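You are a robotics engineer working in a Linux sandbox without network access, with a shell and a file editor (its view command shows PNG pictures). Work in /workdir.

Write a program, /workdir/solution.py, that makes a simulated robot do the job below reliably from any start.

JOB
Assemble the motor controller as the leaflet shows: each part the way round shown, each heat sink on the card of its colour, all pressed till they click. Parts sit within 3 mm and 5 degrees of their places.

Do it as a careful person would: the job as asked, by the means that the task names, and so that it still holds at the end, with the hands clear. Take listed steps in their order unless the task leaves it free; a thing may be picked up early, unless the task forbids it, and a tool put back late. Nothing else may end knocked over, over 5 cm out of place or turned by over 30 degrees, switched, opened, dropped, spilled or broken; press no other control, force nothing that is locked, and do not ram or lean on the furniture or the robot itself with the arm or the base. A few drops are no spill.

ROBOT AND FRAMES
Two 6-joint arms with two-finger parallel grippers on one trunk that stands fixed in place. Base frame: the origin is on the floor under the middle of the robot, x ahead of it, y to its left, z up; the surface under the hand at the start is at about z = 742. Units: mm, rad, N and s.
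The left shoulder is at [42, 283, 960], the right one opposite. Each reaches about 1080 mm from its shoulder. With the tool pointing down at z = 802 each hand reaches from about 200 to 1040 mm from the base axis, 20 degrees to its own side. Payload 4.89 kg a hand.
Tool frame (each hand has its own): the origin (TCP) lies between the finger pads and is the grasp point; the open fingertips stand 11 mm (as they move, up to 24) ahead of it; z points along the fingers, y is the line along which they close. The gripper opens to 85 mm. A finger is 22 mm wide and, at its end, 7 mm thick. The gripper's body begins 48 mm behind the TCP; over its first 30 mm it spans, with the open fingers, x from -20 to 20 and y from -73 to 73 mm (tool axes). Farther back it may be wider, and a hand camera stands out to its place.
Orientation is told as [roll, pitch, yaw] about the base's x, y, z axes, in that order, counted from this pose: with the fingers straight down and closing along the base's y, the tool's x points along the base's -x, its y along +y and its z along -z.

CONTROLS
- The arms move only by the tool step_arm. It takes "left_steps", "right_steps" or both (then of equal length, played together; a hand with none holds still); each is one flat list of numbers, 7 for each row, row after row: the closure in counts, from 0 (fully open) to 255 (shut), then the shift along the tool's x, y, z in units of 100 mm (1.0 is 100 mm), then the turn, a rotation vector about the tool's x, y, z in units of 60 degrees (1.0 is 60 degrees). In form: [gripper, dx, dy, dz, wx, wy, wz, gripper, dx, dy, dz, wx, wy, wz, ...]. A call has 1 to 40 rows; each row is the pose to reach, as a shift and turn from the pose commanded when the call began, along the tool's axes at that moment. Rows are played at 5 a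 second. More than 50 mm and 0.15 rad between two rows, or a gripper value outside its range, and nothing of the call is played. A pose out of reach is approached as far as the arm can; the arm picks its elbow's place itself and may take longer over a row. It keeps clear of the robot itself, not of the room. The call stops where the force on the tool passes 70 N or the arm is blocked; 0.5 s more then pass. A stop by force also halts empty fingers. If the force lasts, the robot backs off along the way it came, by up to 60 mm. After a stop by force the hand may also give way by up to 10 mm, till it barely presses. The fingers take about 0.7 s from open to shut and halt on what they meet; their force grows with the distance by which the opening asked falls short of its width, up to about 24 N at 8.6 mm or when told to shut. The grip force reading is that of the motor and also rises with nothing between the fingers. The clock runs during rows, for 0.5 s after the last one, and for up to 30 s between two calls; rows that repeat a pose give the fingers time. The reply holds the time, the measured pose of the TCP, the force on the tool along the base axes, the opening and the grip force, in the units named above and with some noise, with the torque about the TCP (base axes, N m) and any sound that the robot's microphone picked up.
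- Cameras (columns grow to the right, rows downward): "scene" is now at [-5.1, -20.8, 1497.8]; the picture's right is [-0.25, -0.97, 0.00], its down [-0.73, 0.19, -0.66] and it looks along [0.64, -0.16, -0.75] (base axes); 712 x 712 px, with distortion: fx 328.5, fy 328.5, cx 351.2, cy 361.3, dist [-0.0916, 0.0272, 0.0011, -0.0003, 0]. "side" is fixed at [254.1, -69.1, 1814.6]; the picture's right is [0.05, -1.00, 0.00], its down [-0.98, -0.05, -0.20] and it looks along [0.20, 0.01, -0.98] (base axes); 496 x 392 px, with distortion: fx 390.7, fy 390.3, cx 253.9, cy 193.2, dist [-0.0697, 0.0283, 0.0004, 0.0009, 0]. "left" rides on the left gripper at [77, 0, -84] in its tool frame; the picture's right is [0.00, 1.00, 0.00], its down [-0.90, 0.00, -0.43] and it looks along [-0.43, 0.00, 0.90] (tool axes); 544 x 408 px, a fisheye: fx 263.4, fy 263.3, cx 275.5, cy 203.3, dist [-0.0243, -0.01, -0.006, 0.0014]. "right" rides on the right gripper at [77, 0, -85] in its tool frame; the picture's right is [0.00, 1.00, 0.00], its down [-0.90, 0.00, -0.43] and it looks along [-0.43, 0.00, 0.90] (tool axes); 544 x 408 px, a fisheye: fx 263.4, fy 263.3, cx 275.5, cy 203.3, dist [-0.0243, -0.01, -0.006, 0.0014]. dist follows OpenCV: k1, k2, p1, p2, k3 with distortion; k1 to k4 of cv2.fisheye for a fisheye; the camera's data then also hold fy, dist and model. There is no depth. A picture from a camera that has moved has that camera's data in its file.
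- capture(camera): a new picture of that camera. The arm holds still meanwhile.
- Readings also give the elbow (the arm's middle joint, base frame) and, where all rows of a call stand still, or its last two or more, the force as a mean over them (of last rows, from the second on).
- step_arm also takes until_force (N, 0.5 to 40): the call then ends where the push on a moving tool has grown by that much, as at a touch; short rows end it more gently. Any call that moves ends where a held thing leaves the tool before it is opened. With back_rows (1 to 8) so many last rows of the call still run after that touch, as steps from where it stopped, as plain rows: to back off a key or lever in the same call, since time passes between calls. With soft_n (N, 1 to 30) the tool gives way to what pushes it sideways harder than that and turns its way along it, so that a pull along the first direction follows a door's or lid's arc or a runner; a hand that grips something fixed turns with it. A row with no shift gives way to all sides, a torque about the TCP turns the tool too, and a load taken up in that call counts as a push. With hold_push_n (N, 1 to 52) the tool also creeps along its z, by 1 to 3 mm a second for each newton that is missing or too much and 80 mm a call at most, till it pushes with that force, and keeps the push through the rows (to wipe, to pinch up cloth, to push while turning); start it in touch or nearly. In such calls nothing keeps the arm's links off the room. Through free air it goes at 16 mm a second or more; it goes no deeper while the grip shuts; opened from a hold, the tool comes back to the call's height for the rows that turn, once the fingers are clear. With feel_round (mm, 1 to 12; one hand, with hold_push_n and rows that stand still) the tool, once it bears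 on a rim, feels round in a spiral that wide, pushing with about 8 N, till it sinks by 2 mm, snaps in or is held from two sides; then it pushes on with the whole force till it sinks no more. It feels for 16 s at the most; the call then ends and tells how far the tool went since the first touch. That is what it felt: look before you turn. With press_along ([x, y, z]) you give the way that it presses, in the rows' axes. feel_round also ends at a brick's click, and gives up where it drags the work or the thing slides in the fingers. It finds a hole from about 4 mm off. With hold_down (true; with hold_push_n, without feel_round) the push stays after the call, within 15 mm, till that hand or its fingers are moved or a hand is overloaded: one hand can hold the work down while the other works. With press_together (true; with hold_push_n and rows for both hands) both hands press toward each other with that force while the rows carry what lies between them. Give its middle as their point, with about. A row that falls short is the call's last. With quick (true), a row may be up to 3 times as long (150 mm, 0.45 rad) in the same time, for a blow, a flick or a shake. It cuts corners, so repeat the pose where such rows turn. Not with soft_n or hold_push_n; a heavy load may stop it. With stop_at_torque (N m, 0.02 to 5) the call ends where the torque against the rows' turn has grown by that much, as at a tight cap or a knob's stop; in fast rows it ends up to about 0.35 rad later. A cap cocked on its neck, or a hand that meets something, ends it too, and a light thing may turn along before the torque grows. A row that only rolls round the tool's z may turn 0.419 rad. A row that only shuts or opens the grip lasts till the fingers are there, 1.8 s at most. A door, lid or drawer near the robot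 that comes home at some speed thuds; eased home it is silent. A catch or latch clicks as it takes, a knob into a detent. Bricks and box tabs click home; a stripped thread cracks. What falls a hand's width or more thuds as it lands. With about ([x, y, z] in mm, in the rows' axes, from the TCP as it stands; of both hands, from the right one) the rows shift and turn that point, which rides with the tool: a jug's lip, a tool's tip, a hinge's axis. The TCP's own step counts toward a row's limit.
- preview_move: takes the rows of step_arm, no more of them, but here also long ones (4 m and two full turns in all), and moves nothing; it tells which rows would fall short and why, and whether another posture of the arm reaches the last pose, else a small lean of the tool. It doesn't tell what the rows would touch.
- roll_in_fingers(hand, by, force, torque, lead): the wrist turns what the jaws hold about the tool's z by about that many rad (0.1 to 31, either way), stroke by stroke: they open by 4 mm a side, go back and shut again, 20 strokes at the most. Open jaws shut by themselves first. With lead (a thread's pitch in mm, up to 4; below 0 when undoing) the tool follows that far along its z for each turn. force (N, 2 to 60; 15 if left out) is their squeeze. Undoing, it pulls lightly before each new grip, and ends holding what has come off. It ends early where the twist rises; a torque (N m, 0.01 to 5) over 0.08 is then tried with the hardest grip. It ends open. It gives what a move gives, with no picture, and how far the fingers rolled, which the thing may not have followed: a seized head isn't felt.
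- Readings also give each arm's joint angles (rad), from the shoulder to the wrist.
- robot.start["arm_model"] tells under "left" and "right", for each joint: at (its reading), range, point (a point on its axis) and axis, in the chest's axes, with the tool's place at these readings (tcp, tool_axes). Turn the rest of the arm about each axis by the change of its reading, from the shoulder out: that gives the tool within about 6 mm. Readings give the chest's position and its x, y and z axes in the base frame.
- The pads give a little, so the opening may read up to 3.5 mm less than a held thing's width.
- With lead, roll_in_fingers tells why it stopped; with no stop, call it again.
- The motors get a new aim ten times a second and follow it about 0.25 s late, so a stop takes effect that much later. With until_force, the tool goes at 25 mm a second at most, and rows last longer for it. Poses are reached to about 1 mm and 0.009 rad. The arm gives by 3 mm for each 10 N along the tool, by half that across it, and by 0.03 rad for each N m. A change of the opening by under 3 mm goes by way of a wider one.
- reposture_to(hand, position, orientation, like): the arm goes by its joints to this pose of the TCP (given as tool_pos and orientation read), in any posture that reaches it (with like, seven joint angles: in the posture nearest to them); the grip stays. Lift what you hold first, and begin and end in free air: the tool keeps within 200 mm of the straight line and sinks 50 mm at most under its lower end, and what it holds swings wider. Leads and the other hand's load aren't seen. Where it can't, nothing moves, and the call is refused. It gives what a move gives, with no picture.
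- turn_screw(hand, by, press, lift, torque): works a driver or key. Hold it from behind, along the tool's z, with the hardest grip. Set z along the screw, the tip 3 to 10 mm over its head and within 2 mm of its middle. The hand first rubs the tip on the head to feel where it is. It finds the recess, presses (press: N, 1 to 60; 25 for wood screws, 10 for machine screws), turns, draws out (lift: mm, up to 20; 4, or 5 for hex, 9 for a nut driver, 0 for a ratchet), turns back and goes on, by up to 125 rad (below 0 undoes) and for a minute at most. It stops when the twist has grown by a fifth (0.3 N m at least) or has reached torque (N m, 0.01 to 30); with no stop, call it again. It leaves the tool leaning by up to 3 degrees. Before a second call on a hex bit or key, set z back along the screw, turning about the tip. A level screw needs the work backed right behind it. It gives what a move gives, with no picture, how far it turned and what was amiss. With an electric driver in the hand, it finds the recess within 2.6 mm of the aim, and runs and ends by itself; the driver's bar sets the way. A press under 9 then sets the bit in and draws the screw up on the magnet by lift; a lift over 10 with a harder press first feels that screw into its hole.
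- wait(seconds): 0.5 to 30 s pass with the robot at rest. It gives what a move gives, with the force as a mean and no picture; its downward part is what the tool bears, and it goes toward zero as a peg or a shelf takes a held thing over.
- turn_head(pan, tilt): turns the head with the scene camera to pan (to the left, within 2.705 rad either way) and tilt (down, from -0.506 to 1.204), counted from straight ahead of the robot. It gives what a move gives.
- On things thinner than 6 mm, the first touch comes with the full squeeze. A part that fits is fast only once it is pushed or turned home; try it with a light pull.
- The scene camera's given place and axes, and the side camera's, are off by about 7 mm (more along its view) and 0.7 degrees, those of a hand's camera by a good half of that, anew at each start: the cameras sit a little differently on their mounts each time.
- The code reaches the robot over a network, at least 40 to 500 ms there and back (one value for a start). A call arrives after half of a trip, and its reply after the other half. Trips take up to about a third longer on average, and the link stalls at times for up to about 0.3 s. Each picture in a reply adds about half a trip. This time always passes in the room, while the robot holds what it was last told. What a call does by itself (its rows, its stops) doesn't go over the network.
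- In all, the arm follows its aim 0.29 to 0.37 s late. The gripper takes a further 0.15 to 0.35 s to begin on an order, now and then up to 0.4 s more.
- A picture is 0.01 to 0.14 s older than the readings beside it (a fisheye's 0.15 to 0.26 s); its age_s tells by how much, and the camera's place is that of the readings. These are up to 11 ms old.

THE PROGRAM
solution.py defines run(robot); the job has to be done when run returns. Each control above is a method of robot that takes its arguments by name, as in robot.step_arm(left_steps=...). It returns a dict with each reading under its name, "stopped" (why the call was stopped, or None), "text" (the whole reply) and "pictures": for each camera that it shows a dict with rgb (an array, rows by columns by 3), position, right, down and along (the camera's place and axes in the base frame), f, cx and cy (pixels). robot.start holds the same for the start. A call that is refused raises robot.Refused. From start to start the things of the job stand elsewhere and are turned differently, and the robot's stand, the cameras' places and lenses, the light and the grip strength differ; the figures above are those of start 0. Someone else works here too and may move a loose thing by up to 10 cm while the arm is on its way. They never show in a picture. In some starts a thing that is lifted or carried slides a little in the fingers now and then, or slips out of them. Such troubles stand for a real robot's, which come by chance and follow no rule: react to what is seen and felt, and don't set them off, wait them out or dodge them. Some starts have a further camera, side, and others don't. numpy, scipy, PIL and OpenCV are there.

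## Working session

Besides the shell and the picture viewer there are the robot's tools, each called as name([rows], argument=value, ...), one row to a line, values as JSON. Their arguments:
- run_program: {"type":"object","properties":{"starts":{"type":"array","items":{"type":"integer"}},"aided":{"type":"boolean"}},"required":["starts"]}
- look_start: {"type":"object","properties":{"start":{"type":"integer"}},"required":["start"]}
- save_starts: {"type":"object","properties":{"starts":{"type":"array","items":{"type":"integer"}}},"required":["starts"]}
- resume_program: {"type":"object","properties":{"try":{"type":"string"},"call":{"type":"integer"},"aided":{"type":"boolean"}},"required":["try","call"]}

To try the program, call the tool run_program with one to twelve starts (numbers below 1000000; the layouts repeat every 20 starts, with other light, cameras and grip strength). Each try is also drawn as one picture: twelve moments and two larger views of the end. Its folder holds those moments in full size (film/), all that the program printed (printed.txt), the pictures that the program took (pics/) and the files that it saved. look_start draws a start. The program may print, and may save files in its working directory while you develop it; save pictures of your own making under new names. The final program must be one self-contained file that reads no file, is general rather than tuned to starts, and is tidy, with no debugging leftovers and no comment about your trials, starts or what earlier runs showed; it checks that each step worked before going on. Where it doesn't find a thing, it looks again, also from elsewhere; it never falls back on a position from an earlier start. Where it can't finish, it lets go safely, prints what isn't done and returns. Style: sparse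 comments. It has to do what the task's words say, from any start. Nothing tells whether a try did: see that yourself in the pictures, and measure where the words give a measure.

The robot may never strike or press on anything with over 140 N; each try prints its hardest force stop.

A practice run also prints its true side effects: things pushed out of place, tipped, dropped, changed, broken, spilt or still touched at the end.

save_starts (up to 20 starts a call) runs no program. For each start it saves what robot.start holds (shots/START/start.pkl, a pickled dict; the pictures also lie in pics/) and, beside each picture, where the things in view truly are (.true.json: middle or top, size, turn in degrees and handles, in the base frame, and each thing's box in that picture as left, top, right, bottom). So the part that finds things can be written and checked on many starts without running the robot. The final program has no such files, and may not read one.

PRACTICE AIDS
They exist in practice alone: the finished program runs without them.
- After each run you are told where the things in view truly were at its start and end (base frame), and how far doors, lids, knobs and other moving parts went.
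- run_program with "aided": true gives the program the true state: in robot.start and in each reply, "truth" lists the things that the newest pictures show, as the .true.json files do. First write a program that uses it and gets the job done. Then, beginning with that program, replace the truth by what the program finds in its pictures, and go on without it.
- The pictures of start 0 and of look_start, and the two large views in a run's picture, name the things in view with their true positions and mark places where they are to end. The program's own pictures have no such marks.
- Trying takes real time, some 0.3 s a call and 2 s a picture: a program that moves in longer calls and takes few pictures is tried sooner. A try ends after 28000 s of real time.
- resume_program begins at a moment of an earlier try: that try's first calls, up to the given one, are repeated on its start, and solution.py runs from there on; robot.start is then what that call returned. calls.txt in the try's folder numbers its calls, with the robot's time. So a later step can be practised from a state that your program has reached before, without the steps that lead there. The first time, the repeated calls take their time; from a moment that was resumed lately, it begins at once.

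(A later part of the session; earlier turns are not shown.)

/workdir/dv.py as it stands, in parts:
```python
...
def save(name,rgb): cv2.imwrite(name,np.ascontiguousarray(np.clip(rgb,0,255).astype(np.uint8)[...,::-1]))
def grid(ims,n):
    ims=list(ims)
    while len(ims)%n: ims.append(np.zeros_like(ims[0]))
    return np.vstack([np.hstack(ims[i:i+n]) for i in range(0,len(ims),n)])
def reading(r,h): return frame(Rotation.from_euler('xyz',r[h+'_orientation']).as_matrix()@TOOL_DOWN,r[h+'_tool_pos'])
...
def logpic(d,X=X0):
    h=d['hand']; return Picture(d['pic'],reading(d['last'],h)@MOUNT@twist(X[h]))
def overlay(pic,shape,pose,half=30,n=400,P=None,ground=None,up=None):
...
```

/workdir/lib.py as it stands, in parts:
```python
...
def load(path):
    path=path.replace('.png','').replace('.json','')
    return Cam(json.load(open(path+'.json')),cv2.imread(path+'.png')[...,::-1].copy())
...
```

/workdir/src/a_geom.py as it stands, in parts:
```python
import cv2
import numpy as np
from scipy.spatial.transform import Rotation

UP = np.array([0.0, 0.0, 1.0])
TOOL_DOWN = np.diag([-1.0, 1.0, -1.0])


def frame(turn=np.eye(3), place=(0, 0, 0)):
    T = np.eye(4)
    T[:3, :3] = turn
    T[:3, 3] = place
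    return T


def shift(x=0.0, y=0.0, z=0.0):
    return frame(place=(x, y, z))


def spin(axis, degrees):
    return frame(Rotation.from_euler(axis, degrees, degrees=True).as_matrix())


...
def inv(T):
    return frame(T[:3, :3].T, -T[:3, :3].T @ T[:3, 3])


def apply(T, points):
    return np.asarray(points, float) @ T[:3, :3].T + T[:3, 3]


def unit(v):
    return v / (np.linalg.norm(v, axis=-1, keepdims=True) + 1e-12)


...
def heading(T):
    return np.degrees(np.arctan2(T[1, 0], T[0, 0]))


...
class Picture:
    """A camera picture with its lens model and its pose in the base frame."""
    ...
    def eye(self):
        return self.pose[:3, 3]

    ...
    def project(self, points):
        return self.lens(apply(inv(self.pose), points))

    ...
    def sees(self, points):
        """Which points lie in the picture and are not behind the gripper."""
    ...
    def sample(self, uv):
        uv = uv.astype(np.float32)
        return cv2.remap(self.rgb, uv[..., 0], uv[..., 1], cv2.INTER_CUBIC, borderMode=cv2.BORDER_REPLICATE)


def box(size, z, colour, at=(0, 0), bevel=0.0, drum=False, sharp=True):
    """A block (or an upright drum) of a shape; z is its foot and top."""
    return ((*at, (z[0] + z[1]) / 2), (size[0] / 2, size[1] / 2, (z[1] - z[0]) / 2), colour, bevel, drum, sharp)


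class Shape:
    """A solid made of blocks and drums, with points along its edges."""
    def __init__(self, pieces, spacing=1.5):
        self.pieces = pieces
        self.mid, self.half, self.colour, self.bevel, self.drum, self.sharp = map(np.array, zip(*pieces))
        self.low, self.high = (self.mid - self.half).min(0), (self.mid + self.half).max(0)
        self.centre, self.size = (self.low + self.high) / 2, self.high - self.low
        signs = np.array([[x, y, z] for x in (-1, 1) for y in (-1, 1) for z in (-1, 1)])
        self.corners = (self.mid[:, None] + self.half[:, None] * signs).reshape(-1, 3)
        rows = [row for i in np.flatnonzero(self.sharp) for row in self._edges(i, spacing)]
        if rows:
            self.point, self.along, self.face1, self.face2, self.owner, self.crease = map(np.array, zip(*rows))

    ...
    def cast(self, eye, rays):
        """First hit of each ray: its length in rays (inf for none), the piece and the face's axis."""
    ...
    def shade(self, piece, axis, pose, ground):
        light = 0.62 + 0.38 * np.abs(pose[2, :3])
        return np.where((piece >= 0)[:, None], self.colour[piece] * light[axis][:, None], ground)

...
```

View /workdir/v/a.png

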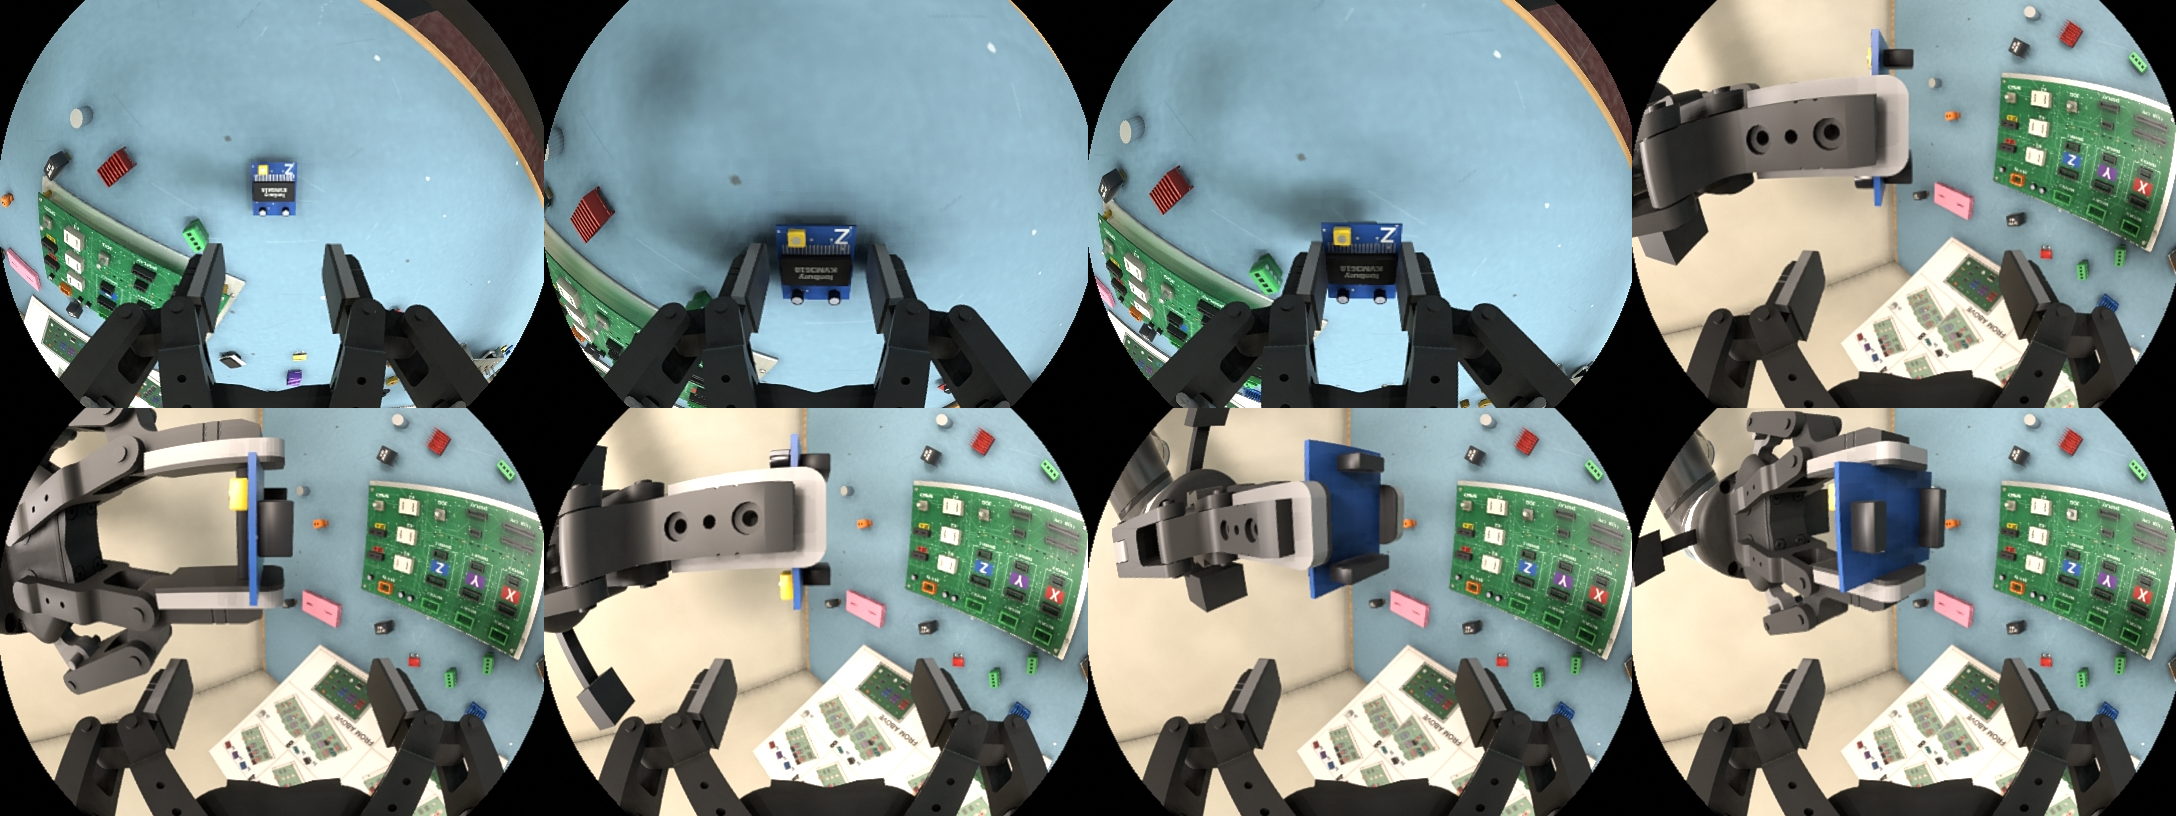

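```bash
cd /workdir && cat > t2.py <<'E'
from dv import *
L=pickle.load(open('runs/005_start0/log.pkl','rb'))
ds=[d for d in L if d['tag'].startswith('card')]
def rect(d,ax,val,zr=(-130,40),lr=(-100,100),s=5):
    p=logpic(d); T=reading(d['last'],'right')
    Z,Q=np.meshgrid(np.arange(*zr,1/s),np.arange(*lr,1/s))
    P=np.stack([Q*0+val,Q,Z] if ax==0 else [Q,Q*0+val,Z],-1)
    im=np.clip(p.sample(p.project(apply(T,P)))*1.5,0,255).astype(np.uint8).copy()
    for z in range(zr[0],zr[1],10):
        for q in range(lr[0],lr[1],10): cv2.circle(im,((z-zr[0])*s,(q-lr[0])*s),3 if z%50==0 and q%50==0 else 1,(255,0,0),-1)
    print(apply(inv(T),p.eye))
    return im
save('v/a.png',np.hstack([rect(ds[4],0,8),rect(ds[5],1,0)]))
E
python3 t2.py
```

```text
[77.55 -6.96 22.17]
[  2.1  -79.17  23.45]
```

View /workdir/v/a.png

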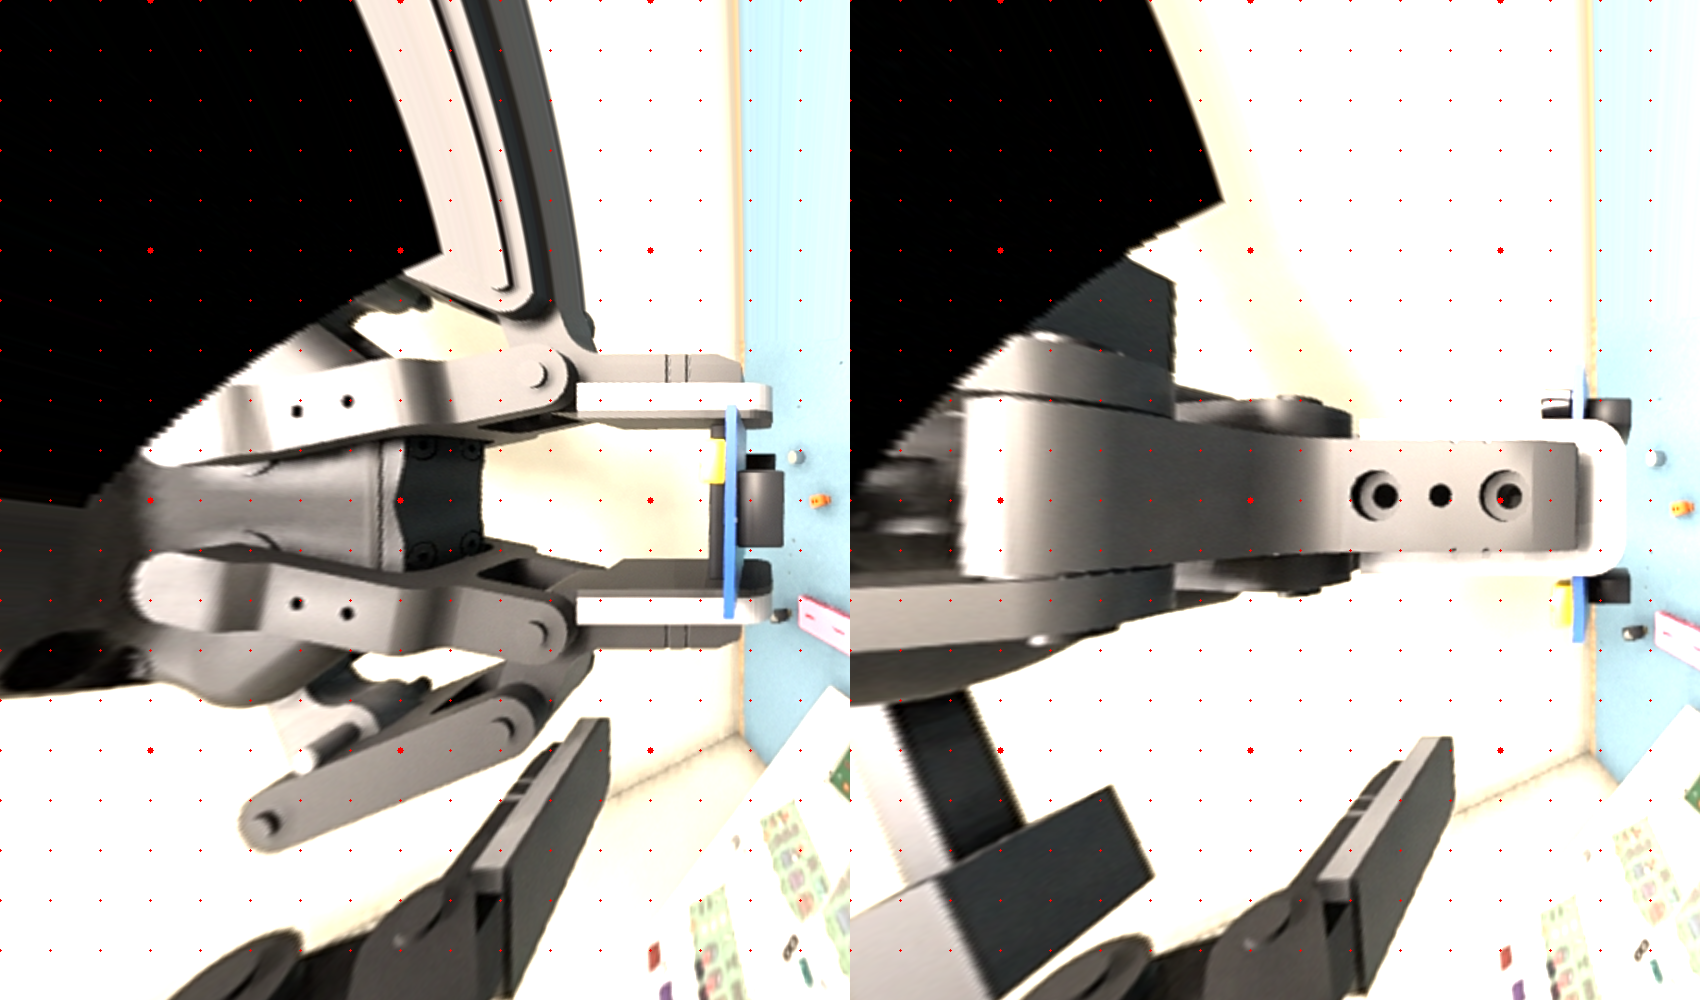

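```bash
cd /workdir && cat > t2.py <<'E'
from dv import *
L=pickle.load(open('runs/005_start0/log.pkl','rb'))
rows=[]
for nm in ('card','display','cpu','fuse','knob','relay'):
    ds=[d for d in L if d['tag'].startswith(nm)]
    rows+=[overlay(logpic(d),None,None,half=27,n=330,P=apply(reading(d['last'],'right'),(0,0,17)),up=-logpic(d).pose[:3,1]) for d in (ds[1],*ds[4:8])]
save('v/a.png',grid(rows,5))
E
python3 t2.py
```

```text
(no output)
```

View /workdir/v/a.png

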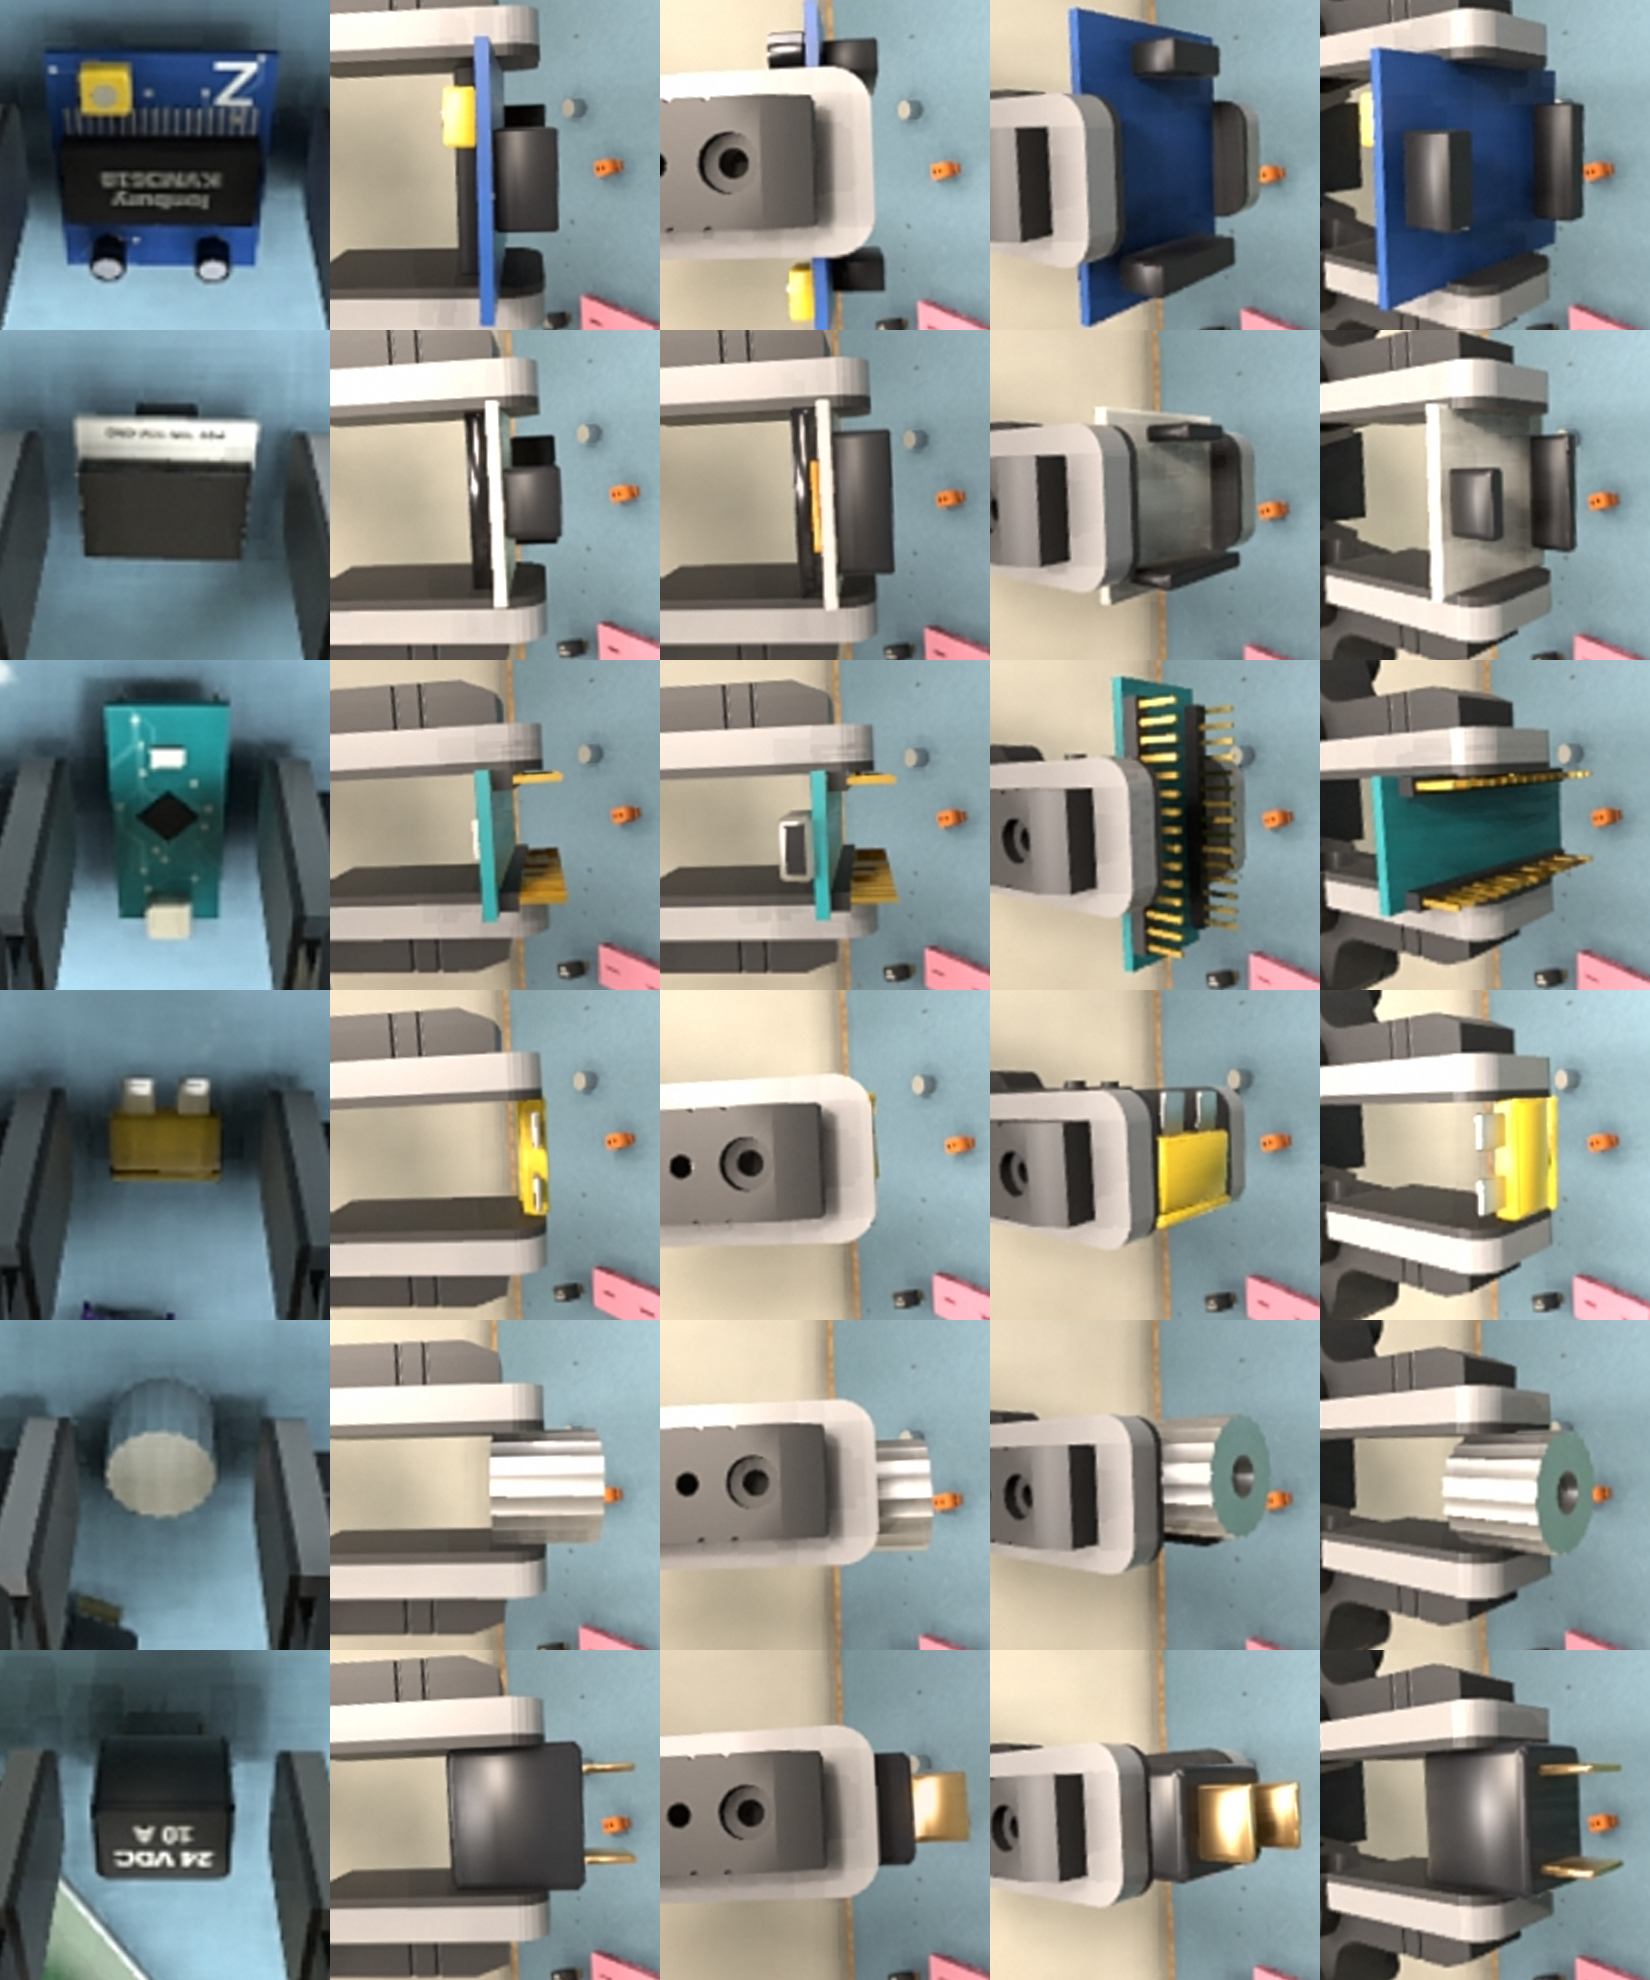

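```bash
cd /workdir && python3 - <<'E'
s=open('src/a_geom.py').read()
s=s.replace('''import cv2
import numpy as np
from scipy.spatial.transform import Rotation
''','''import cv2
import numpy as np
from scipy.spatial import ConvexHull
from scipy.spatial.transform import Rotation
''')
s=s.replace('''TOOL_DOWN = np.diag([-1.0, 1.0, -1.0])
''','''TOOL_DOWN = np.diag([-1.0, 1.0, -1.0])
PAINTS = {
    "table": (128, 168, 192), "dark": (45, 45, 47), "white": (228, 228, 220), "steel": (185, 185, 178),
    "mirror": (135, 160, 172), "print": (150, 150, 150), "gold": (200, 165, 80), "red": (185, 38, 38),
    "purple": (105, 50, 150), "blue": (35, 72, 170), "green": (60, 185, 85), "orange": (235, 120, 35),
    "yellow": (235, 200, 45), "teal": (25, 145, 148), "board": (50, 135, 80), "pink": (240, 160, 190),
}
PAINT = {name: i for i, name in enumerate(PAINTS)}
COLOURS = np.array(list(PAINTS.values()), np.float32)
''')
s=s.replace('''def box(size, z, colour, at''','''def box(size, z, paint, at''').replace('''(z[1] - z[0]) / 2), colour, bevel''','''(z[1] - z[0]) / 2), PAINT[paint], bevel''')
s=s.replace('''self.mid, self.half, self.colour, self.bevel''','''self.mid, self.half, self.paint, self.bevel''')
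s=s.replace('''self.colour[piece] * light''','''COLOURS[self.paint[piece]] * light''')
s=s.replace('''        self.centre, self.size = (self.low + self.high) / 2, self.high - self.low
''','''        self.centre, self.size = (self.low + self.high) / 2, self.high - self.low
        self.radius = np.linalg.norm(self.size) / 2
''')
open('src/a_geom.py','w').write(s)
E
cat > src/b_models.py <<'E'


TABLE_Z = 742.0
BOARD_HEIGHT = 21.6
CARD_COLOURS = ("red", "purple", "blue")


def board_shape():
    pieces = [box((240, 150), (-1.6, 0), "board"), box((18.3, 13.3), (0, 9), "orange", (76, 58))]
    for u, paint in zip((-90, -42, 6), CARD_COLOURS):
        pieces += [box((24.3, 13.3), (0, 9), "green", (u, 58)), box((24.2, 13.8), (0, 0.1), paint, (u, 11.8)),
                   box((24.9, 8.9), (0, 8.5), "dark", (u, 28)), box((16.9, 8.9), (0, 8.5), "dark", (u, -4))]
    pieces += [box((24.3, 18.3), (0, 9), "white", (54, v)) for v in (20, -16, -52)]
    for v, paint in ((20, "red"), (-12, "yellow")):
        pieces += [box((24, 9), (0, 9), "dark", (98, v)), box((16.3, 6.8), (0, 0.1), paint, (98, v - 8.4))]
    pieces += [box((42, 3.9), (0, 8.5), "dark", (-88, -49 + s * 7.62)) for s in (-1, 1)]
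    pieces += [box((13.9, 4.9), (0, 8.5), "dark", (-34, -38.5)), box((23.9, 4.9), (0, 8.5), "dark", (-34, -59.5))]
    for at in ((12, -50), (98, -48)):
        pieces += [box((12.2, 12.2), (0, 6.9), "steel", at), box((6, 6), (6.9, 17), "steel", at, drum=True, sharp=False)]
    pieces += [box((8, 8), (0, 12), "dark", at, drum=True, sharp=False) for at in ((37, 59), (51, 59), (104, 51))]
    return Shape(pieces, 2.5)


def terminal(paint, width, poles, pitch):
    holes = [box((3, 4), (21, 21.1), "dark", ((i - (poles - 1) / 2) * pitch, 0)) for i in range(poles)]
    return [box((width, 13), (8, 21), paint, bevel=0.8), box((width - 2, 9), (0, 8), paint, bevel=0.3), *holes]


def card(paint):
    pieces = [box((34, 44), (8.5, 10.1), paint), box((33, 17), (10.1, 13), "dark", (0, 1), bevel=0.3),
              box((21, 5), (0, 8.5), "dark", (0, 16)), box((13, 5), (0, 8.5), "dark", (0, -16)),
              box((7.4, 7.4), (10.1, 13.5), "yellow", (8, -17), bevel=0.4)]
    for u in (-9, 9):
        pieces += [box((6, 6), (10.1, 15.9), "dark", (u, 17.8), drum=True),
                   box((4.4, 4.4), (15.9, 16), "white", (u, 17.8), drum=True)]
    return pieces


def heat_sink(paint):
    return [box((30, 20), (3, 5.2), paint), *(box((30, 1.3), (0, 3), paint, (0, s * 9.35)) for s in (-1, 1)),
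            *(box((1.2, 20), (5.2, 16), paint, ((i - 3.5) * 4.11, 0)) for i in range(8))]


def relay():
    return [box((22, 16), (8, 28), "dark", bevel=1), *(box((1.1, 10), (0, 8), "gold", (u, 0)) for u in (-7, 7)),
            box((18, 3.6), (28, 28.1), "print", (0, 3), sharp=False),
            box((11, 3.6), (28, 28.1), "print", (0, -3), sharp=False)]


def fuse(paint):
    return [box((18.5, 3.8), (6.4, 17.3), paint, bevel=0.4), box((19, 5), (17.3, 19), paint, bevel=0.3),
            *(box((5, 0.7), (0, 6.4), "steel", (u, 0)) for u in (-4.7, 4.7))]


def processor():
    pieces = [box((45, 18), (8.5, 10.1), "teal"), box((8.7, 7.8), (10.1, 14), "steel", (-19.1, 0), bevel=0.6),
              box((3.2, 5.2), (10.1, 11.8), "white", (14.2, 0)),
              box((8, 8), (10.1, 11), "dark", (2, 0), drum=True, sharp=False)]
    for v in (-7.62, 7.62):
        pieces += [box((38.4, 2.5), (6, 8.5), "dark", (0, v)), box((37, 0.7), (0, 6), "gold", (0, v), sharp=False)]
    return pieces


def display():
    return [box((28, 28), (8.5, 9.9), "white"), box((26.5, 19.3), (9.9, 12), "dark", (0, -2)),
            box((12, 2.2), (9.9, 10.8), "orange", (0, -12.7)),
            box((10, 2.4), (0, 8.5), "dark", (0, 10.5)), box((20, 2.4), (0, 8.5), "dark", (0, -10.5))]


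def knob():
    return [box((18, 18), (0.2, 15.8), "mirror", drum=True), box((18, 18), (15.8, 16), "steel", drum=True),
            box((18, 18), (0, 0.2), "steel", drum=True), box((6, 6), (-0.1, 0), "dark", drum=True)]


class Kind:
    """A sort of part. Its first piece is what the pads hold, unless hold gives other heights."""

    def __init__(self, name, pieces, key, turns, axes=(0, 1), hold=None, depth=8.0):
        self.name, self.key, self.turns, self.axes, self.depth = name, PAINT[key], turns, axes, depth
        self.shape = Shape(pieces, 1.0)
        self.hold_low, self.hold_high = self.shape.mid[0] - self.shape.half[0], self.shape.mid[0] + self.shape.half[0]
        if hold:
            self.hold_low[2], self.hold_high[2] = hold
        self.round = bool(self.shape.drum[0])
        self.rests = self._rests()

    def _rests(self):
        """The ways in which it can lie on the table, each with its middle over the origin; upright first."""
        shape = self.shape
        volume = shape.half.prod(1)
        weight_centre = volume @ shape.mid / volume.sum()
        hull = ConvexHull(shape.corners)
        rests = []
        for plane in sorted(hull.equations, key=lambda e: e[2]):
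            down = plane[:3]
            on = shape.corners[np.abs(shape.corners @ down + plane[3]) < 0.25]
            turn = frame(Rotation.align_vectors([-UP], [down])[0].as_matrix())
            foot = apply(turn, on - weight_centre)[:, :2].astype(np.float32)
            twins = [apply(spin("z", a), down) for a in self.turns]
            if any(r[2, :3] @ d < -0.99 for r in rests for d in twins):
                continue
            if cv2.pointPolygonTest(cv2.convexHull(foot), (0, 0), True) > 0.7:
                middle = apply(turn, shape.centre)
                rests.append(shift(-middle[0], -middle[1], -plane[3]) @ turn)
        return rests


HALF_TURNS, ALL_TURNS = (0, 180), tuple(range(0, 360, 15))
BOARD = board_shape()
KINDS = {kind.name: kind for kind in [
    Kind("green terminal", terminal("green", 22, 4, 5), "green", HALF_TURNS),
    Kind("orange terminal", terminal("orange", 16, 2, 7), "orange", HALF_TURNS),
    *(Kind(c + " card", card(c), c, (0,)) for c in CARD_COLOURS),
    *(Kind(c + " heat sink", heat_sink(c), c, HALF_TURNS, hold=(3, 16), depth=3.0) for c in CARD_COLOURS),
    Kind("relay", relay(), "dark", (0,)),
    *(Kind(c + " fuse", fuse(c), c, HALF_TURNS, hold=(6.4, 19), depth=6.4) for c in ("red", "yellow")),
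    Kind("display", display(), "dark", (0,)),
    Kind("processor", processor(), "teal", (0,), axes=(1,), depth=6.0),
    Kind("knob", knob(), "steel", ALL_TURNS, depth=10.0),
]}

# The leaflet's steps in order: each part and where its foot ends up in the board's frame.
STEPS = [
    *(("green terminal", (u, 58, 1)) for u in (-90, -42, 6)), ("orange terminal", (76, 58, 1)),
    *((c + " card", (u, 12, 0.5)) for c, u in zip(CARD_COLOURS, (-90, -42, 6))),
    *((c + " heat sink", (u, 13, 10.5)) for c, u in zip(CARD_COLOURS, (-90, -42, 6))),
    *(("relay", (54, v, 1)) for v in (20, -16, -52)),
    ("red fuse", (98, 20, 2.6)), ("yellow fuse", (98, -12, 2.6)),
    ("display", (-34, -49, 0.5)), ("processor", (-88, -49, 2.5)),
    ("knob", (12, -50, 7)), ("knob", (98, -48, 7)),
]


def fingertip(width):
    """How far the fingertips stand ahead of the TCP."""
    return float(np.interp(width, (0, 18.4, 32.4, 45.5, 64.9, 85.1), (24.2, 24.3, 23.3, 21.7, 17.7, 10.9)))


def gripper_shape(width):
    """What the gripper hides from its own camera, in the tool frame."""
    tip, half = fingertip(width), width / 2
    pieces = [box((80, 110), (-130, -44), "dark", sharp=False)]
    for s in (-1, 1):
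        pieces += [box((23, 8.2), (tip - 38, tip + 0.3), "dark", (0, s * (half + 3.7)), sharp=False),
                   box((17, 7), (tip - 38, tip - 5), "dark", (0, s * (half + 10.5)), sharp=False),
                   box((40, 34), (-60, tip - 35), "dark", (0, s * (half + 16)), sharp=False),
                   box((34, 40), (-100, tip - 46), "dark", (0, s * (half + 36)), sharp=False)]
    return Shape(pieces)
E
cat > src/c_see.py <<'E'


def paint_table():
    """Log likelihood of each paint for every colour, allowing for shade and glare."""
    levels = np.arange(64, dtype=np.float32) * 4 + 2
    rgb = np.stack(np.meshgrid(levels, levels, levels, indexing="ij"), -1).reshape(-1, 3)

    def features(c):
        c = np.log(c + 14)
        return np.stack([(c[..., 0] - c[..., 1]) / 0.075, (c[..., 2] - c[..., 1]) / 0.075, c.mean(-1) / 0.16], -1)

    seen = features(rgb)
    table = np.zeros((len(PAINTS), len(rgb)), np.float32)
    for name, i in PAINT.items():
        shades = {0.3: 0.1, 0.42: 0.4, 0.56: 0.7, 0.75: 1, 1.0: 1, 1.25: 0.4}
        glares = {0: 1, 10: 0.7, 25: 0.4, 50: 0.2, 85: 0.1, 130: 0.04}
        spread = 1.6 if np.ptp(COLOURS[i]) > 80 else 1.0
        if name == "table":
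            shades, glares, spread = {0.3: 0.05, 0.42: 0.2, 0.56: 0.5, 0.75: 1, 1.0: 2, 1.2: 1}, {0: 1, 30: 0.3}, 0.8
        for shade, p in shades.items():
            for glare, q in glares.items():
                gap = (seen - features(np.minimum(COLOURS[i] * shade + glare, 255))) / [spread, spread, 1]
                table[i] = np.maximum(table[i], p * q * np.exp(-0.5 * (gap ** 2).sum(1)))
    table[PAINT["mirror"]] = 0.5 * np.maximum(table[PAINT["table"]], table[PAINT["steel"]])
    return np.log(table + 0.02).astype(np.float32)


LIKELIHOOD = paint_table()


def balance(picture):
    """Scale the colours so that the table has its usual one."""
    rgb = picture.rgb[::4, ::4].reshape(-1, 3)
    rgb = rgb[(rgb.min(1) > 45) & (rgb.max(1) < 250)]
    hue = np.log(rgb[:, [0, 2]] / rgb[:, 1:2])
    middle = np.log(COLOURS[0, [0, 2]] / COLOURS[0, 1])
    for width in (0.2, 0.12, 0.07):
        near = np.linalg.norm(hue - middle, axis=1) < width
        if near.sum() < 200:
            return picture
        middle = np.median(hue[near], 0)
    green = np.clip(np.percentile(rgb[near, 1], 60), 120, 215)
    picture.rgb = picture.rgb * (COLOURS[0] / (green * np.exp([middle[0], 0, middle[1]]))).astype(np.float32)
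    return picture


def paint_odds(picture, points):
    """For each paint, how much likelier it is than the table at these points; and which points are seen."""
    seen = picture.sees(points)
    index = np.clip(picture.sample(picture.project(points)) / 4, 0, 63).astype(int) @ [4096, 64, 1]
    odds = LIKELIHOOD[:, index]
    return (odds - odds[0]) * seen, seen


class Patch:
    """A square view of a picture, aimed at a point, in which shapes can be tried."""

    def __init__(self, picture, middle, radius, reach):
        self.eye, self.middle = picture.eye, np.array(middle, float)
        distance = np.linalg.norm(self.middle - self.eye)
        sight = unit(self.middle - self.eye)
        right = unit(np.cross(picture.pose[:3, 1], sight))
        self.cell = max(0.8 * distance / picture.focal[0], radius / 30)
        self.pad = int(reach / self.cell) + 1
        n = int((radius + 3) / self.cell) + self.pad
        steps = np.arange(-n, n + 1) * self.cell
        self.points = self.middle + steps[:, None, None] * np.cross(sight, right) + steps[None, :, None] * right
        self.odds, self.seen = paint_odds(picture, self.points)
        self.clutter = np.maximum(self.odds.max(0) - 1.5, 0)
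        self.inner = np.s_[self.pad:-self.pad, self.pad:-self.pad]

    def draw(self, shape, pose, points):
        back = inv(pose)
        piece = shape.cast(apply(back, self.eye), (points - self.eye).reshape(-1, 3) @ back[:3, :3].T)[1]
        return np.where(piece >= 0, shape.paint[piece], -1).reshape(points.shape[:2])

    def slide(self, shape, pose):
        """The shape's best score (in square mm) over all level shifts, and the shifted pose."""
        paints = self.draw(shape, pose, self.points[self.inner])
        score = sum(cv2.matchTemplate(self.odds[p], (paints == p).astype(np.float32), cv2.TM_CCORR)
                    for p in np.unique(paints[paints >= 0]))
        row, column = np.unravel_index(score.argmax(), score.shape)
        half = (len(self.points) - len(score)) // 2
        ray = self.points[row + half, column + half] - self.eye
        moved = self.eye + ray * (self.middle[2] - self.eye[2]) / ray[2] - self.middle
        return score.max() * self.cell ** 2, shift(*moved) @ pose

    def judge(self, shape, pose):
        """The mean odds within the shape, the clutter just round it, and the share of it that is seen."""
        paints = self.draw(shape, pose, self.points)
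        inside = paints >= 0
        away = cv2.distanceTransform((~inside).astype(np.uint8), cv2.DIST_L2, 3) * self.cell
        ring = (away > 1.5 * self.cell + 1) & (away < 2.5 * self.cell + 3)
        odds = np.take_along_axis(self.odds, np.maximum(paints, 0)[None], 0)[0]
        seen = self.seen[inside].sum()
        return odds[inside].sum() / (seen + 1), self.clutter[ring].mean(), seen / (inside.sum() + 1)


class Sighting:
    def __init__(self, kind, pose, score, picture):
        self.kind, self.pose, self.score, self.picture = kind, pose, score, picture

    @property
    def middle(self):
        return apply(self.pose, self.kind.shape.centre)


def on_level(picture, point, z):
    ray = point - picture.eye
    return picture.eye + ray * (z - picture.eye[2]) / ray[2]


def try_rest(picture, kind, rest, near, floor, reach=12.0, step=10):
    """Search turns and shifts of a part that lies in one way near a point."""
    shape = kind.shape
    middle = on_level(picture, near, floor + apply(rest, shape.centre)[2])
    patch = Patch(picture, middle, shape.radius, reach)
    span = 360 // len(kind.turns) if abs(rest[2, 2]) > 0.99 else 360

    def at(yaw):
        return (*patch.slide(shape, shift(middle[0], middle[1], floor) @ spin("z", yaw) @ rest), yaw)

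    best = max((at(yaw) for yaw in range(0, span, step)), key=lambda t: t[0])
    best = max([best, *(at(best[2] + d * step / 3) for d in (-1, 1))], key=lambda t: t[0])
    found = Sighting(kind, best[1], best[0], picture)
    found.odds, found.clutter, found.share = patch.judge(shape, found.pose)
    return found
E
python3 - <<'E'
import time
t=time.time()
exec(open('/workdir/dv.py').read()); print(time.time()-t)
for k in KINDS.values(): print(k.name,[(r[2,:3].round(2).tolist(),round(apply(r,k.shape.centre)[2],1)) for r in k.rests])
E
```

```text
8.722588777542114
green terminal [([0.0, 0.0, 1.0], np.float64(10.6)), ([-1.0, 0.0, 0.0], np.float64(11.0)), ([0.0, 1.0, 0.0], np.float64(6.5)), ([0.0, -0.02, -1.0], np.float64(10.6))]
orange terminal [([0.0, 0.0, 1.0], np.float64(10.6)), ([-1.0, 0.0, 0.0], np.float64(8.0)), ([0.0, 1.0, 0.0], np.float64(6.5)), ([-0.03, 0.0, -1.0], np.float64(10.7))]
red card [([0.0, 0.0, 1.0], np.float64(8.0)), ([0.0, -0.92, 0.38], np.float64(20.2)), ([-0.99, 0.0, -0.17], np.float64(17.1)), ([0.99, 0.0, -0.17], np.float64(17.1)), ([0.0, -0.98, -0.2], np.float64(22.0)), ([0.0, 0.07, -1.0], np.float64(6.9))]
purple card [([0.0, 0.0, 1.0], np.float64(8.0)), ([0.0, -0.92, 0.38], np.float64(20.2)), ([-0.99, 0.0, -0.17], np.float64(17.1)), ([0.99, 0.0, -0.17], np.float64(17.1)), ([0.0, -0.98, -0.2], np.float64(22.0)), ([0.0, 0.07, -1.0], np.float64(6.9))]
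blue card [([0.0, 0.0, 1.0], np.float64(8.0)), ([0.0, -0.92, 0.38], np.float64(20.2)), ([-0.99, 0.0, -0.17], np.float64(17.1)), ([0.99, 0.0, -0.17], np.float64(17.1)), ([0.0, -0.98, -0.2], np.float64(22.0)), ([0.0, 0.07, -1.0], np.float64(6.9))]
red heat sink [([0.0, 0.0, 1.0], np.float64(8.0)), ([1.0, 0.0, 0.0], np.float64(15.0)), ([0.0, 1.0, 0.0], np.float64(10.0)), ([-0.0, 0.0, -1.0], np.float64(8.0))]
purple heat sink [([0.0, 0.0, 1.0], np.float64(8.0)), ([1.0, 0.0, 0.0], np.float64(15.0)), ([0.0, 1.0, 0.0], np.float64(10.0)), ([-0.0, 0.0, -1.0], np.float64(8.0))]
blue heat sink [([0.0, 0.0, 1.0], np.float64(8.0)), ([1.0, 0.0, 0.0], np.float64(15.0)), ([0.0, 1.0, 0.0], np.float64(10.0)), ([-0.0, 0.0, -1.0], np.float64(8.0))]
relay [([0.0, 0.0, 1.0], np.float64(14.0)), ([-1.0, 0.0, 0.0], np.float64(11.0)), ([0.0, 1.0, 0.0], np.float64(8.0)), ([0.0, -1.0, 0.0], np.float64(8.0)), ([1.0, 0.0, 0.0], np.float64(11.0)), ([0.0, -0.03, -1.0], np.float64(14.2))]
red fuse [([0.0, 1.0, 0.05], np.float64(2.1)), ([-1.0, 0.0, 0.02], np.float64(9.3)), ([-0.0, 0.0, -1.0], np.float64(9.5))]
yellow fuse [([0.0, 1.0, 0.05], np.float64(2.1)), ([-1.0, 0.0, 0.02], np.float64(9.3)), ([-0.0, 0.0, -1.0], np.float64(9.5))]
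display [([0.0, 0.0, 1.0], np.float64(6.0)), ([0.0, 0.97, 0.26], np.float64(12.9)), ([0.0, -0.97, 0.26], np.float64(12.9)), ([-0.0, 0.0, -1.0], np.float64(6.0))]
processor [([0.0, 0.0, 1.0], np.float64(7.0)), ([0.0, 0.99, 0.15], np.float64(8.9)), ([0.0, -0.99, 0.15], np.float64(8.9)), ([0.0, -1.0, 0.0], np.float64(9.0)), ([0.0, 1.0, 0.0], np.float64(9.0)), ([-0.07, 0.0, -1.0], np.float64(6.0))]
knob [([0.0, 0.0, 1.0], np.float64(8.0)), ([0.0, 1.0, 0.0], np.float64(9.0)), ([-0.0, 0.0, -1.0], np.float64(8.0))]
```

```bash
cd /workdir && cat >> src/c_see.py <<'E'


def level_grid(low, high, z, cell):
    x, y = np.meshgrid(np.arange(low[0], high[0], cell), np.arange(low[1], high[1], cell), indexing="ij")
    return np.stack([x, y, np.full_like(x, z)], -1)


def spot_board(picture, table):
    """The board's rough pose in a picture, or None."""
    grid = level_grid((100, -900), (1200, 900), table + BOARD_HEIGHT, 6.0)
    odds = paint_odds(picture, grid)[0][PAINT["board"]]
    heat = cv2.blur((odds > 1.5).astype(np.float32), (25, 25))
    if heat.max() < 0.3:
        return None
    middle = grid.reshape(-1, 3)[heat.argmax()]
    patch = Patch(picture, middle, BOARD.radius, 70)
    trials = [(*patch.slide(BOARD, shift(*middle) @ spin("z", yaw)), yaw) for yaw in range(0, 360, 10)]
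    _, pose, yaw = max(trials, key=lambda t: t[0])
    patch = Patch(picture, pose[:3, 3], BOARD.radius, 20)
    trials = [patch.slide(BOARD, shift(*pose[:3, 3]) @ spin("z", yaw + d)) for d in np.arange(-7.5, 8, 1.5)]
    score, pose = max(trials, key=lambda t: t[0])
    return pose if score > 240 * 150 * 0.7 else None


BOARD_BLOCK = Shape([box((244, 154), (-3, 10), "board", sharp=False),
                     box((264, 172), (-BOARD_HEIGHT, 4 - BOARD_HEIGHT), "steel", sharp=False)])


def spot_parts(picture, table, kinds, low, high, lying=False):
    """Every sighting of these kinds of part on the table between two corners."""
    cell = 2.0
    grid = level_grid(low, high, table + 10, cell)
    odds, seen = paint_odds(picture, grid)
    sight = grid - picture.eye
    seen &= np.linalg.norm(sight[..., :2], axis=2) < 1.25 * -sight[..., 2]
    winner = np.where(seen & (odds.max(0) > 1.5), odds.max(0) - 1.0, np.inf)
    bare = cv2.blur((seen & (odds.max(0) < 1.5)).astype(np.float32), (41, 41))
    bare /= cv2.blur(seen.astype(np.float32), (41, 41)) + 1e-6
    found = []
    for key in {kind.key for kind in kinds}:
        heat = cv2.GaussianBlur((odds[key] > winner).astype(np.float32), (0, 0), 4.5 / cell) * (bare > 0.45)
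        peaks = (heat > 0.3) & (heat == cv2.dilate(heat, np.ones((15, 15), np.uint8)))
        for near in grid[peaks]:
            for kind in kinds:
                if kind.key == key:
                    rests = kind.rests if lying else kind.rests[:1]
                    found += [try_rest(picture, kind, rest, near, table, 8 + 0.4 * kind.shape.radius, 15) for rest in rests]
    return found
E
cat > t2.py <<'E'
from dv import *
import os
out=[]
for s in range(20):
    st=pickle.load(open(f'shots/{s}/start.pkl','rb'))
    truth={}
    for f in glob.glob(f'shots/{s}/pics/*.true.json'):
        for t in json.load(open(f))['things']: truth[(t['name'],*t['centre'])]=t
    t0=time.time(); Bs={}
    for cam,d in st['pictures'].items():
        p=balance(Picture(d))
        if cam in('left','right'): p.blinds=[(gripper_shape(85),reading(st,cam))]
        B=spot_board(p,742); Bs[cam]=(p,B)
    print(s,{c:None if B is None else (B[:2,3].round().tolist(),round(heading(B))) for c,(p,B) in Bs.items()},round(time.time()-t0,1),len(truth))
    B=Bs['scene'][1]; t0=time.time()
    for cam in ('right','left'):
        p=Bs[cam][0]; b=Bs[cam][1] if Bs[cam][1] is not None else B
        p.blinds.append((BOARD_BLOCK,b))
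        F=spot_parts(p,742,list(KINDS.values()),(200,-680),(1000,400))
        out.append((s,cam,p,b,[(f.kind.name,f.pose,f.score,f.odds,f.clutter,f.share) for f in F],list(truth.values())))
    print(time.time()-t0,len(F))
pickle.dump([(s,c,b,F,t) for s,c,p,b,F,t in out],open('surv.pkl','wb'))
E
python3 t2.py
```

```text
0 {'scene': ([570.0, -154.0], -90), 'right': ([564.0, -147.0], -90), 'left': ([563.0, -151.0], -90), 'side': ([559.0, -141.0], -90)} 4.2 16
8.273695468902588 79
1 {'scene': ([617.0, -256.0], -88), 'right': ([613.0, -250.0], -90), 'left': ([616.0, -246.0], -90), 'side': ([614.0, -240.0], -90)} 4.5 16
8.854244232177734 187
2 {'scene': ([669.0, -151.0], -90), 'right': ([666.0, -156.0], -90), 'left': ([664.0, -152.0], -90), 'side': ([665.0, -142.0], -90)} 3.4 16
4.4747045040130615 89
3 {'scene': ([569.0, -157.0], -90), 'right': ([563.0, -146.0], -90), 'left': ([570.0, -144.0], -90), 'side': ([576.0, -152.0], -90)} 3.3 16
9.805466651916504 103
4 {'scene': ([670.0, -145.0], -88), 'right': ([665.0, -149.0], -90), 'left': ([664.0, -156.0], -90), 'side': ([665.0, -148.0], -90)} 3.7 16
7.314270257949829 108
5 {'scene': ([588.0, -152.0], -88), 'right': ([617.0, -152.0], -90), 'left': ([611.0, -158.0], -88), 'side': ([618.0, -154.0], -90)} 4.8 16
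6.220800399780273 159
6 {'scene': ([567.0, -142.0], -90), 'right': ([574.0, -153.0], -90), 'left': ([564.0, -151.0], -90), 'side': ([563.0, -143.0], -90)} 4.1 16
8.4747953414917 137
7 {'scene': ([671.0, -146.0], -88), 'right': ([661.0, -155.0], -90), 'left': ([662.0, -156.0], -90), 'side': ([677.0, -150.0], -90)} 4.4 16
9.650051593780518 138
8 {'scene': ([578.0, -143.0], -88), 'right': ([613.0, -151.0], -90), 'left': ([618.0, -150.0], -90), 'side': ([615.0, -155.0], -90)} 4.7 16
10.610692262649536 199
9 {'scene': ([660.0, -165.0], -90), 'right': ([660.0, -148.0], -90), 'left': ([668.0, -149.0], -90), 'side': ([664.0, -149.0], -90)} 4.9 16
10.221544742584229 251
10 {'scene': ([569.0, -157.0], -90), 'right': ([564.0, -156.0], -90), 'left': ([559.0, -155.0], -90), 'side': ([571.0, -144.0], -90)} 4.7 16
7.220469951629639 67
11 {'scene': ([578.0, -161.0], -88), 'right': ([564.0, -146.0], -90), 'left': ([566.0, -154.0], -90), 'side': ([574.0, -147.0], -90)} 4.9 16
9.810824871063232 112
12 {'scene': ([628.0, -155.0], -88), 'right': ([619.0, -148.0], -90), 'left': ([614.0, -149.0], -90), 'side': ([609.0, -152.0], -90)} 4.8 16
9.242999792098999 170
13 {'scene': ([611.0, -197.0], -92), 'right': ([613.0, -194.0], -90), 'left': ([625.0, -181.0], -90), 'side': ([596.0, -191.0], -90)} 5.0 16
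7.688381671905518 81
14 {'scene': ([673.0, -193.0], -90), 'right': ([661.0, -202.0], -90), 'left': ([665.0, -188.0], -90), 'side': ([660.0, -203.0], -90)} 4.6 16
8.539483547210693 117
15 {'scene': ([666.0, -190.0], -90), 'right': ([665.0, -195.0], -90), 'left': ([665.0, -200.0], -90), 'side': ([676.0, -205.0], -90)} 3.9 16
11.205969095230103 201
16 {'scene': ([606.0, -190.0], -90), 'right': ([614.0, -198.0], -90), 'left': ([614.0, -203.0], -90), 'side': ([625.0, -200.0], -90)} 4.2 16
8.537835359573364 113
17 {'scene': ([628.0, -141.0], -88), 'right': ([615.0, -152.0], -90), 'left': ([619.0, -148.0], -88), 'side': ([617.0, -147.0], -90)} 4.1 16
5.314850568771362 60
18 {'scene': ([670.0, -161.0], -92), 'right': ([658.0, -153.0], -90), 'left': ([662.0, -153.0], -90), 'side': ([669.0, -153.0], -90)} 3.7 16
8.878388166427612 197
19 {'scene': ([764.0, -154.0], -88), 'right': ([766.0, -160.0], -92), 'left': ([762.0, -163.0], -90), 'side': ([769.0, -151.0], -90)} 3.1 16
4.518186569213867 81
```

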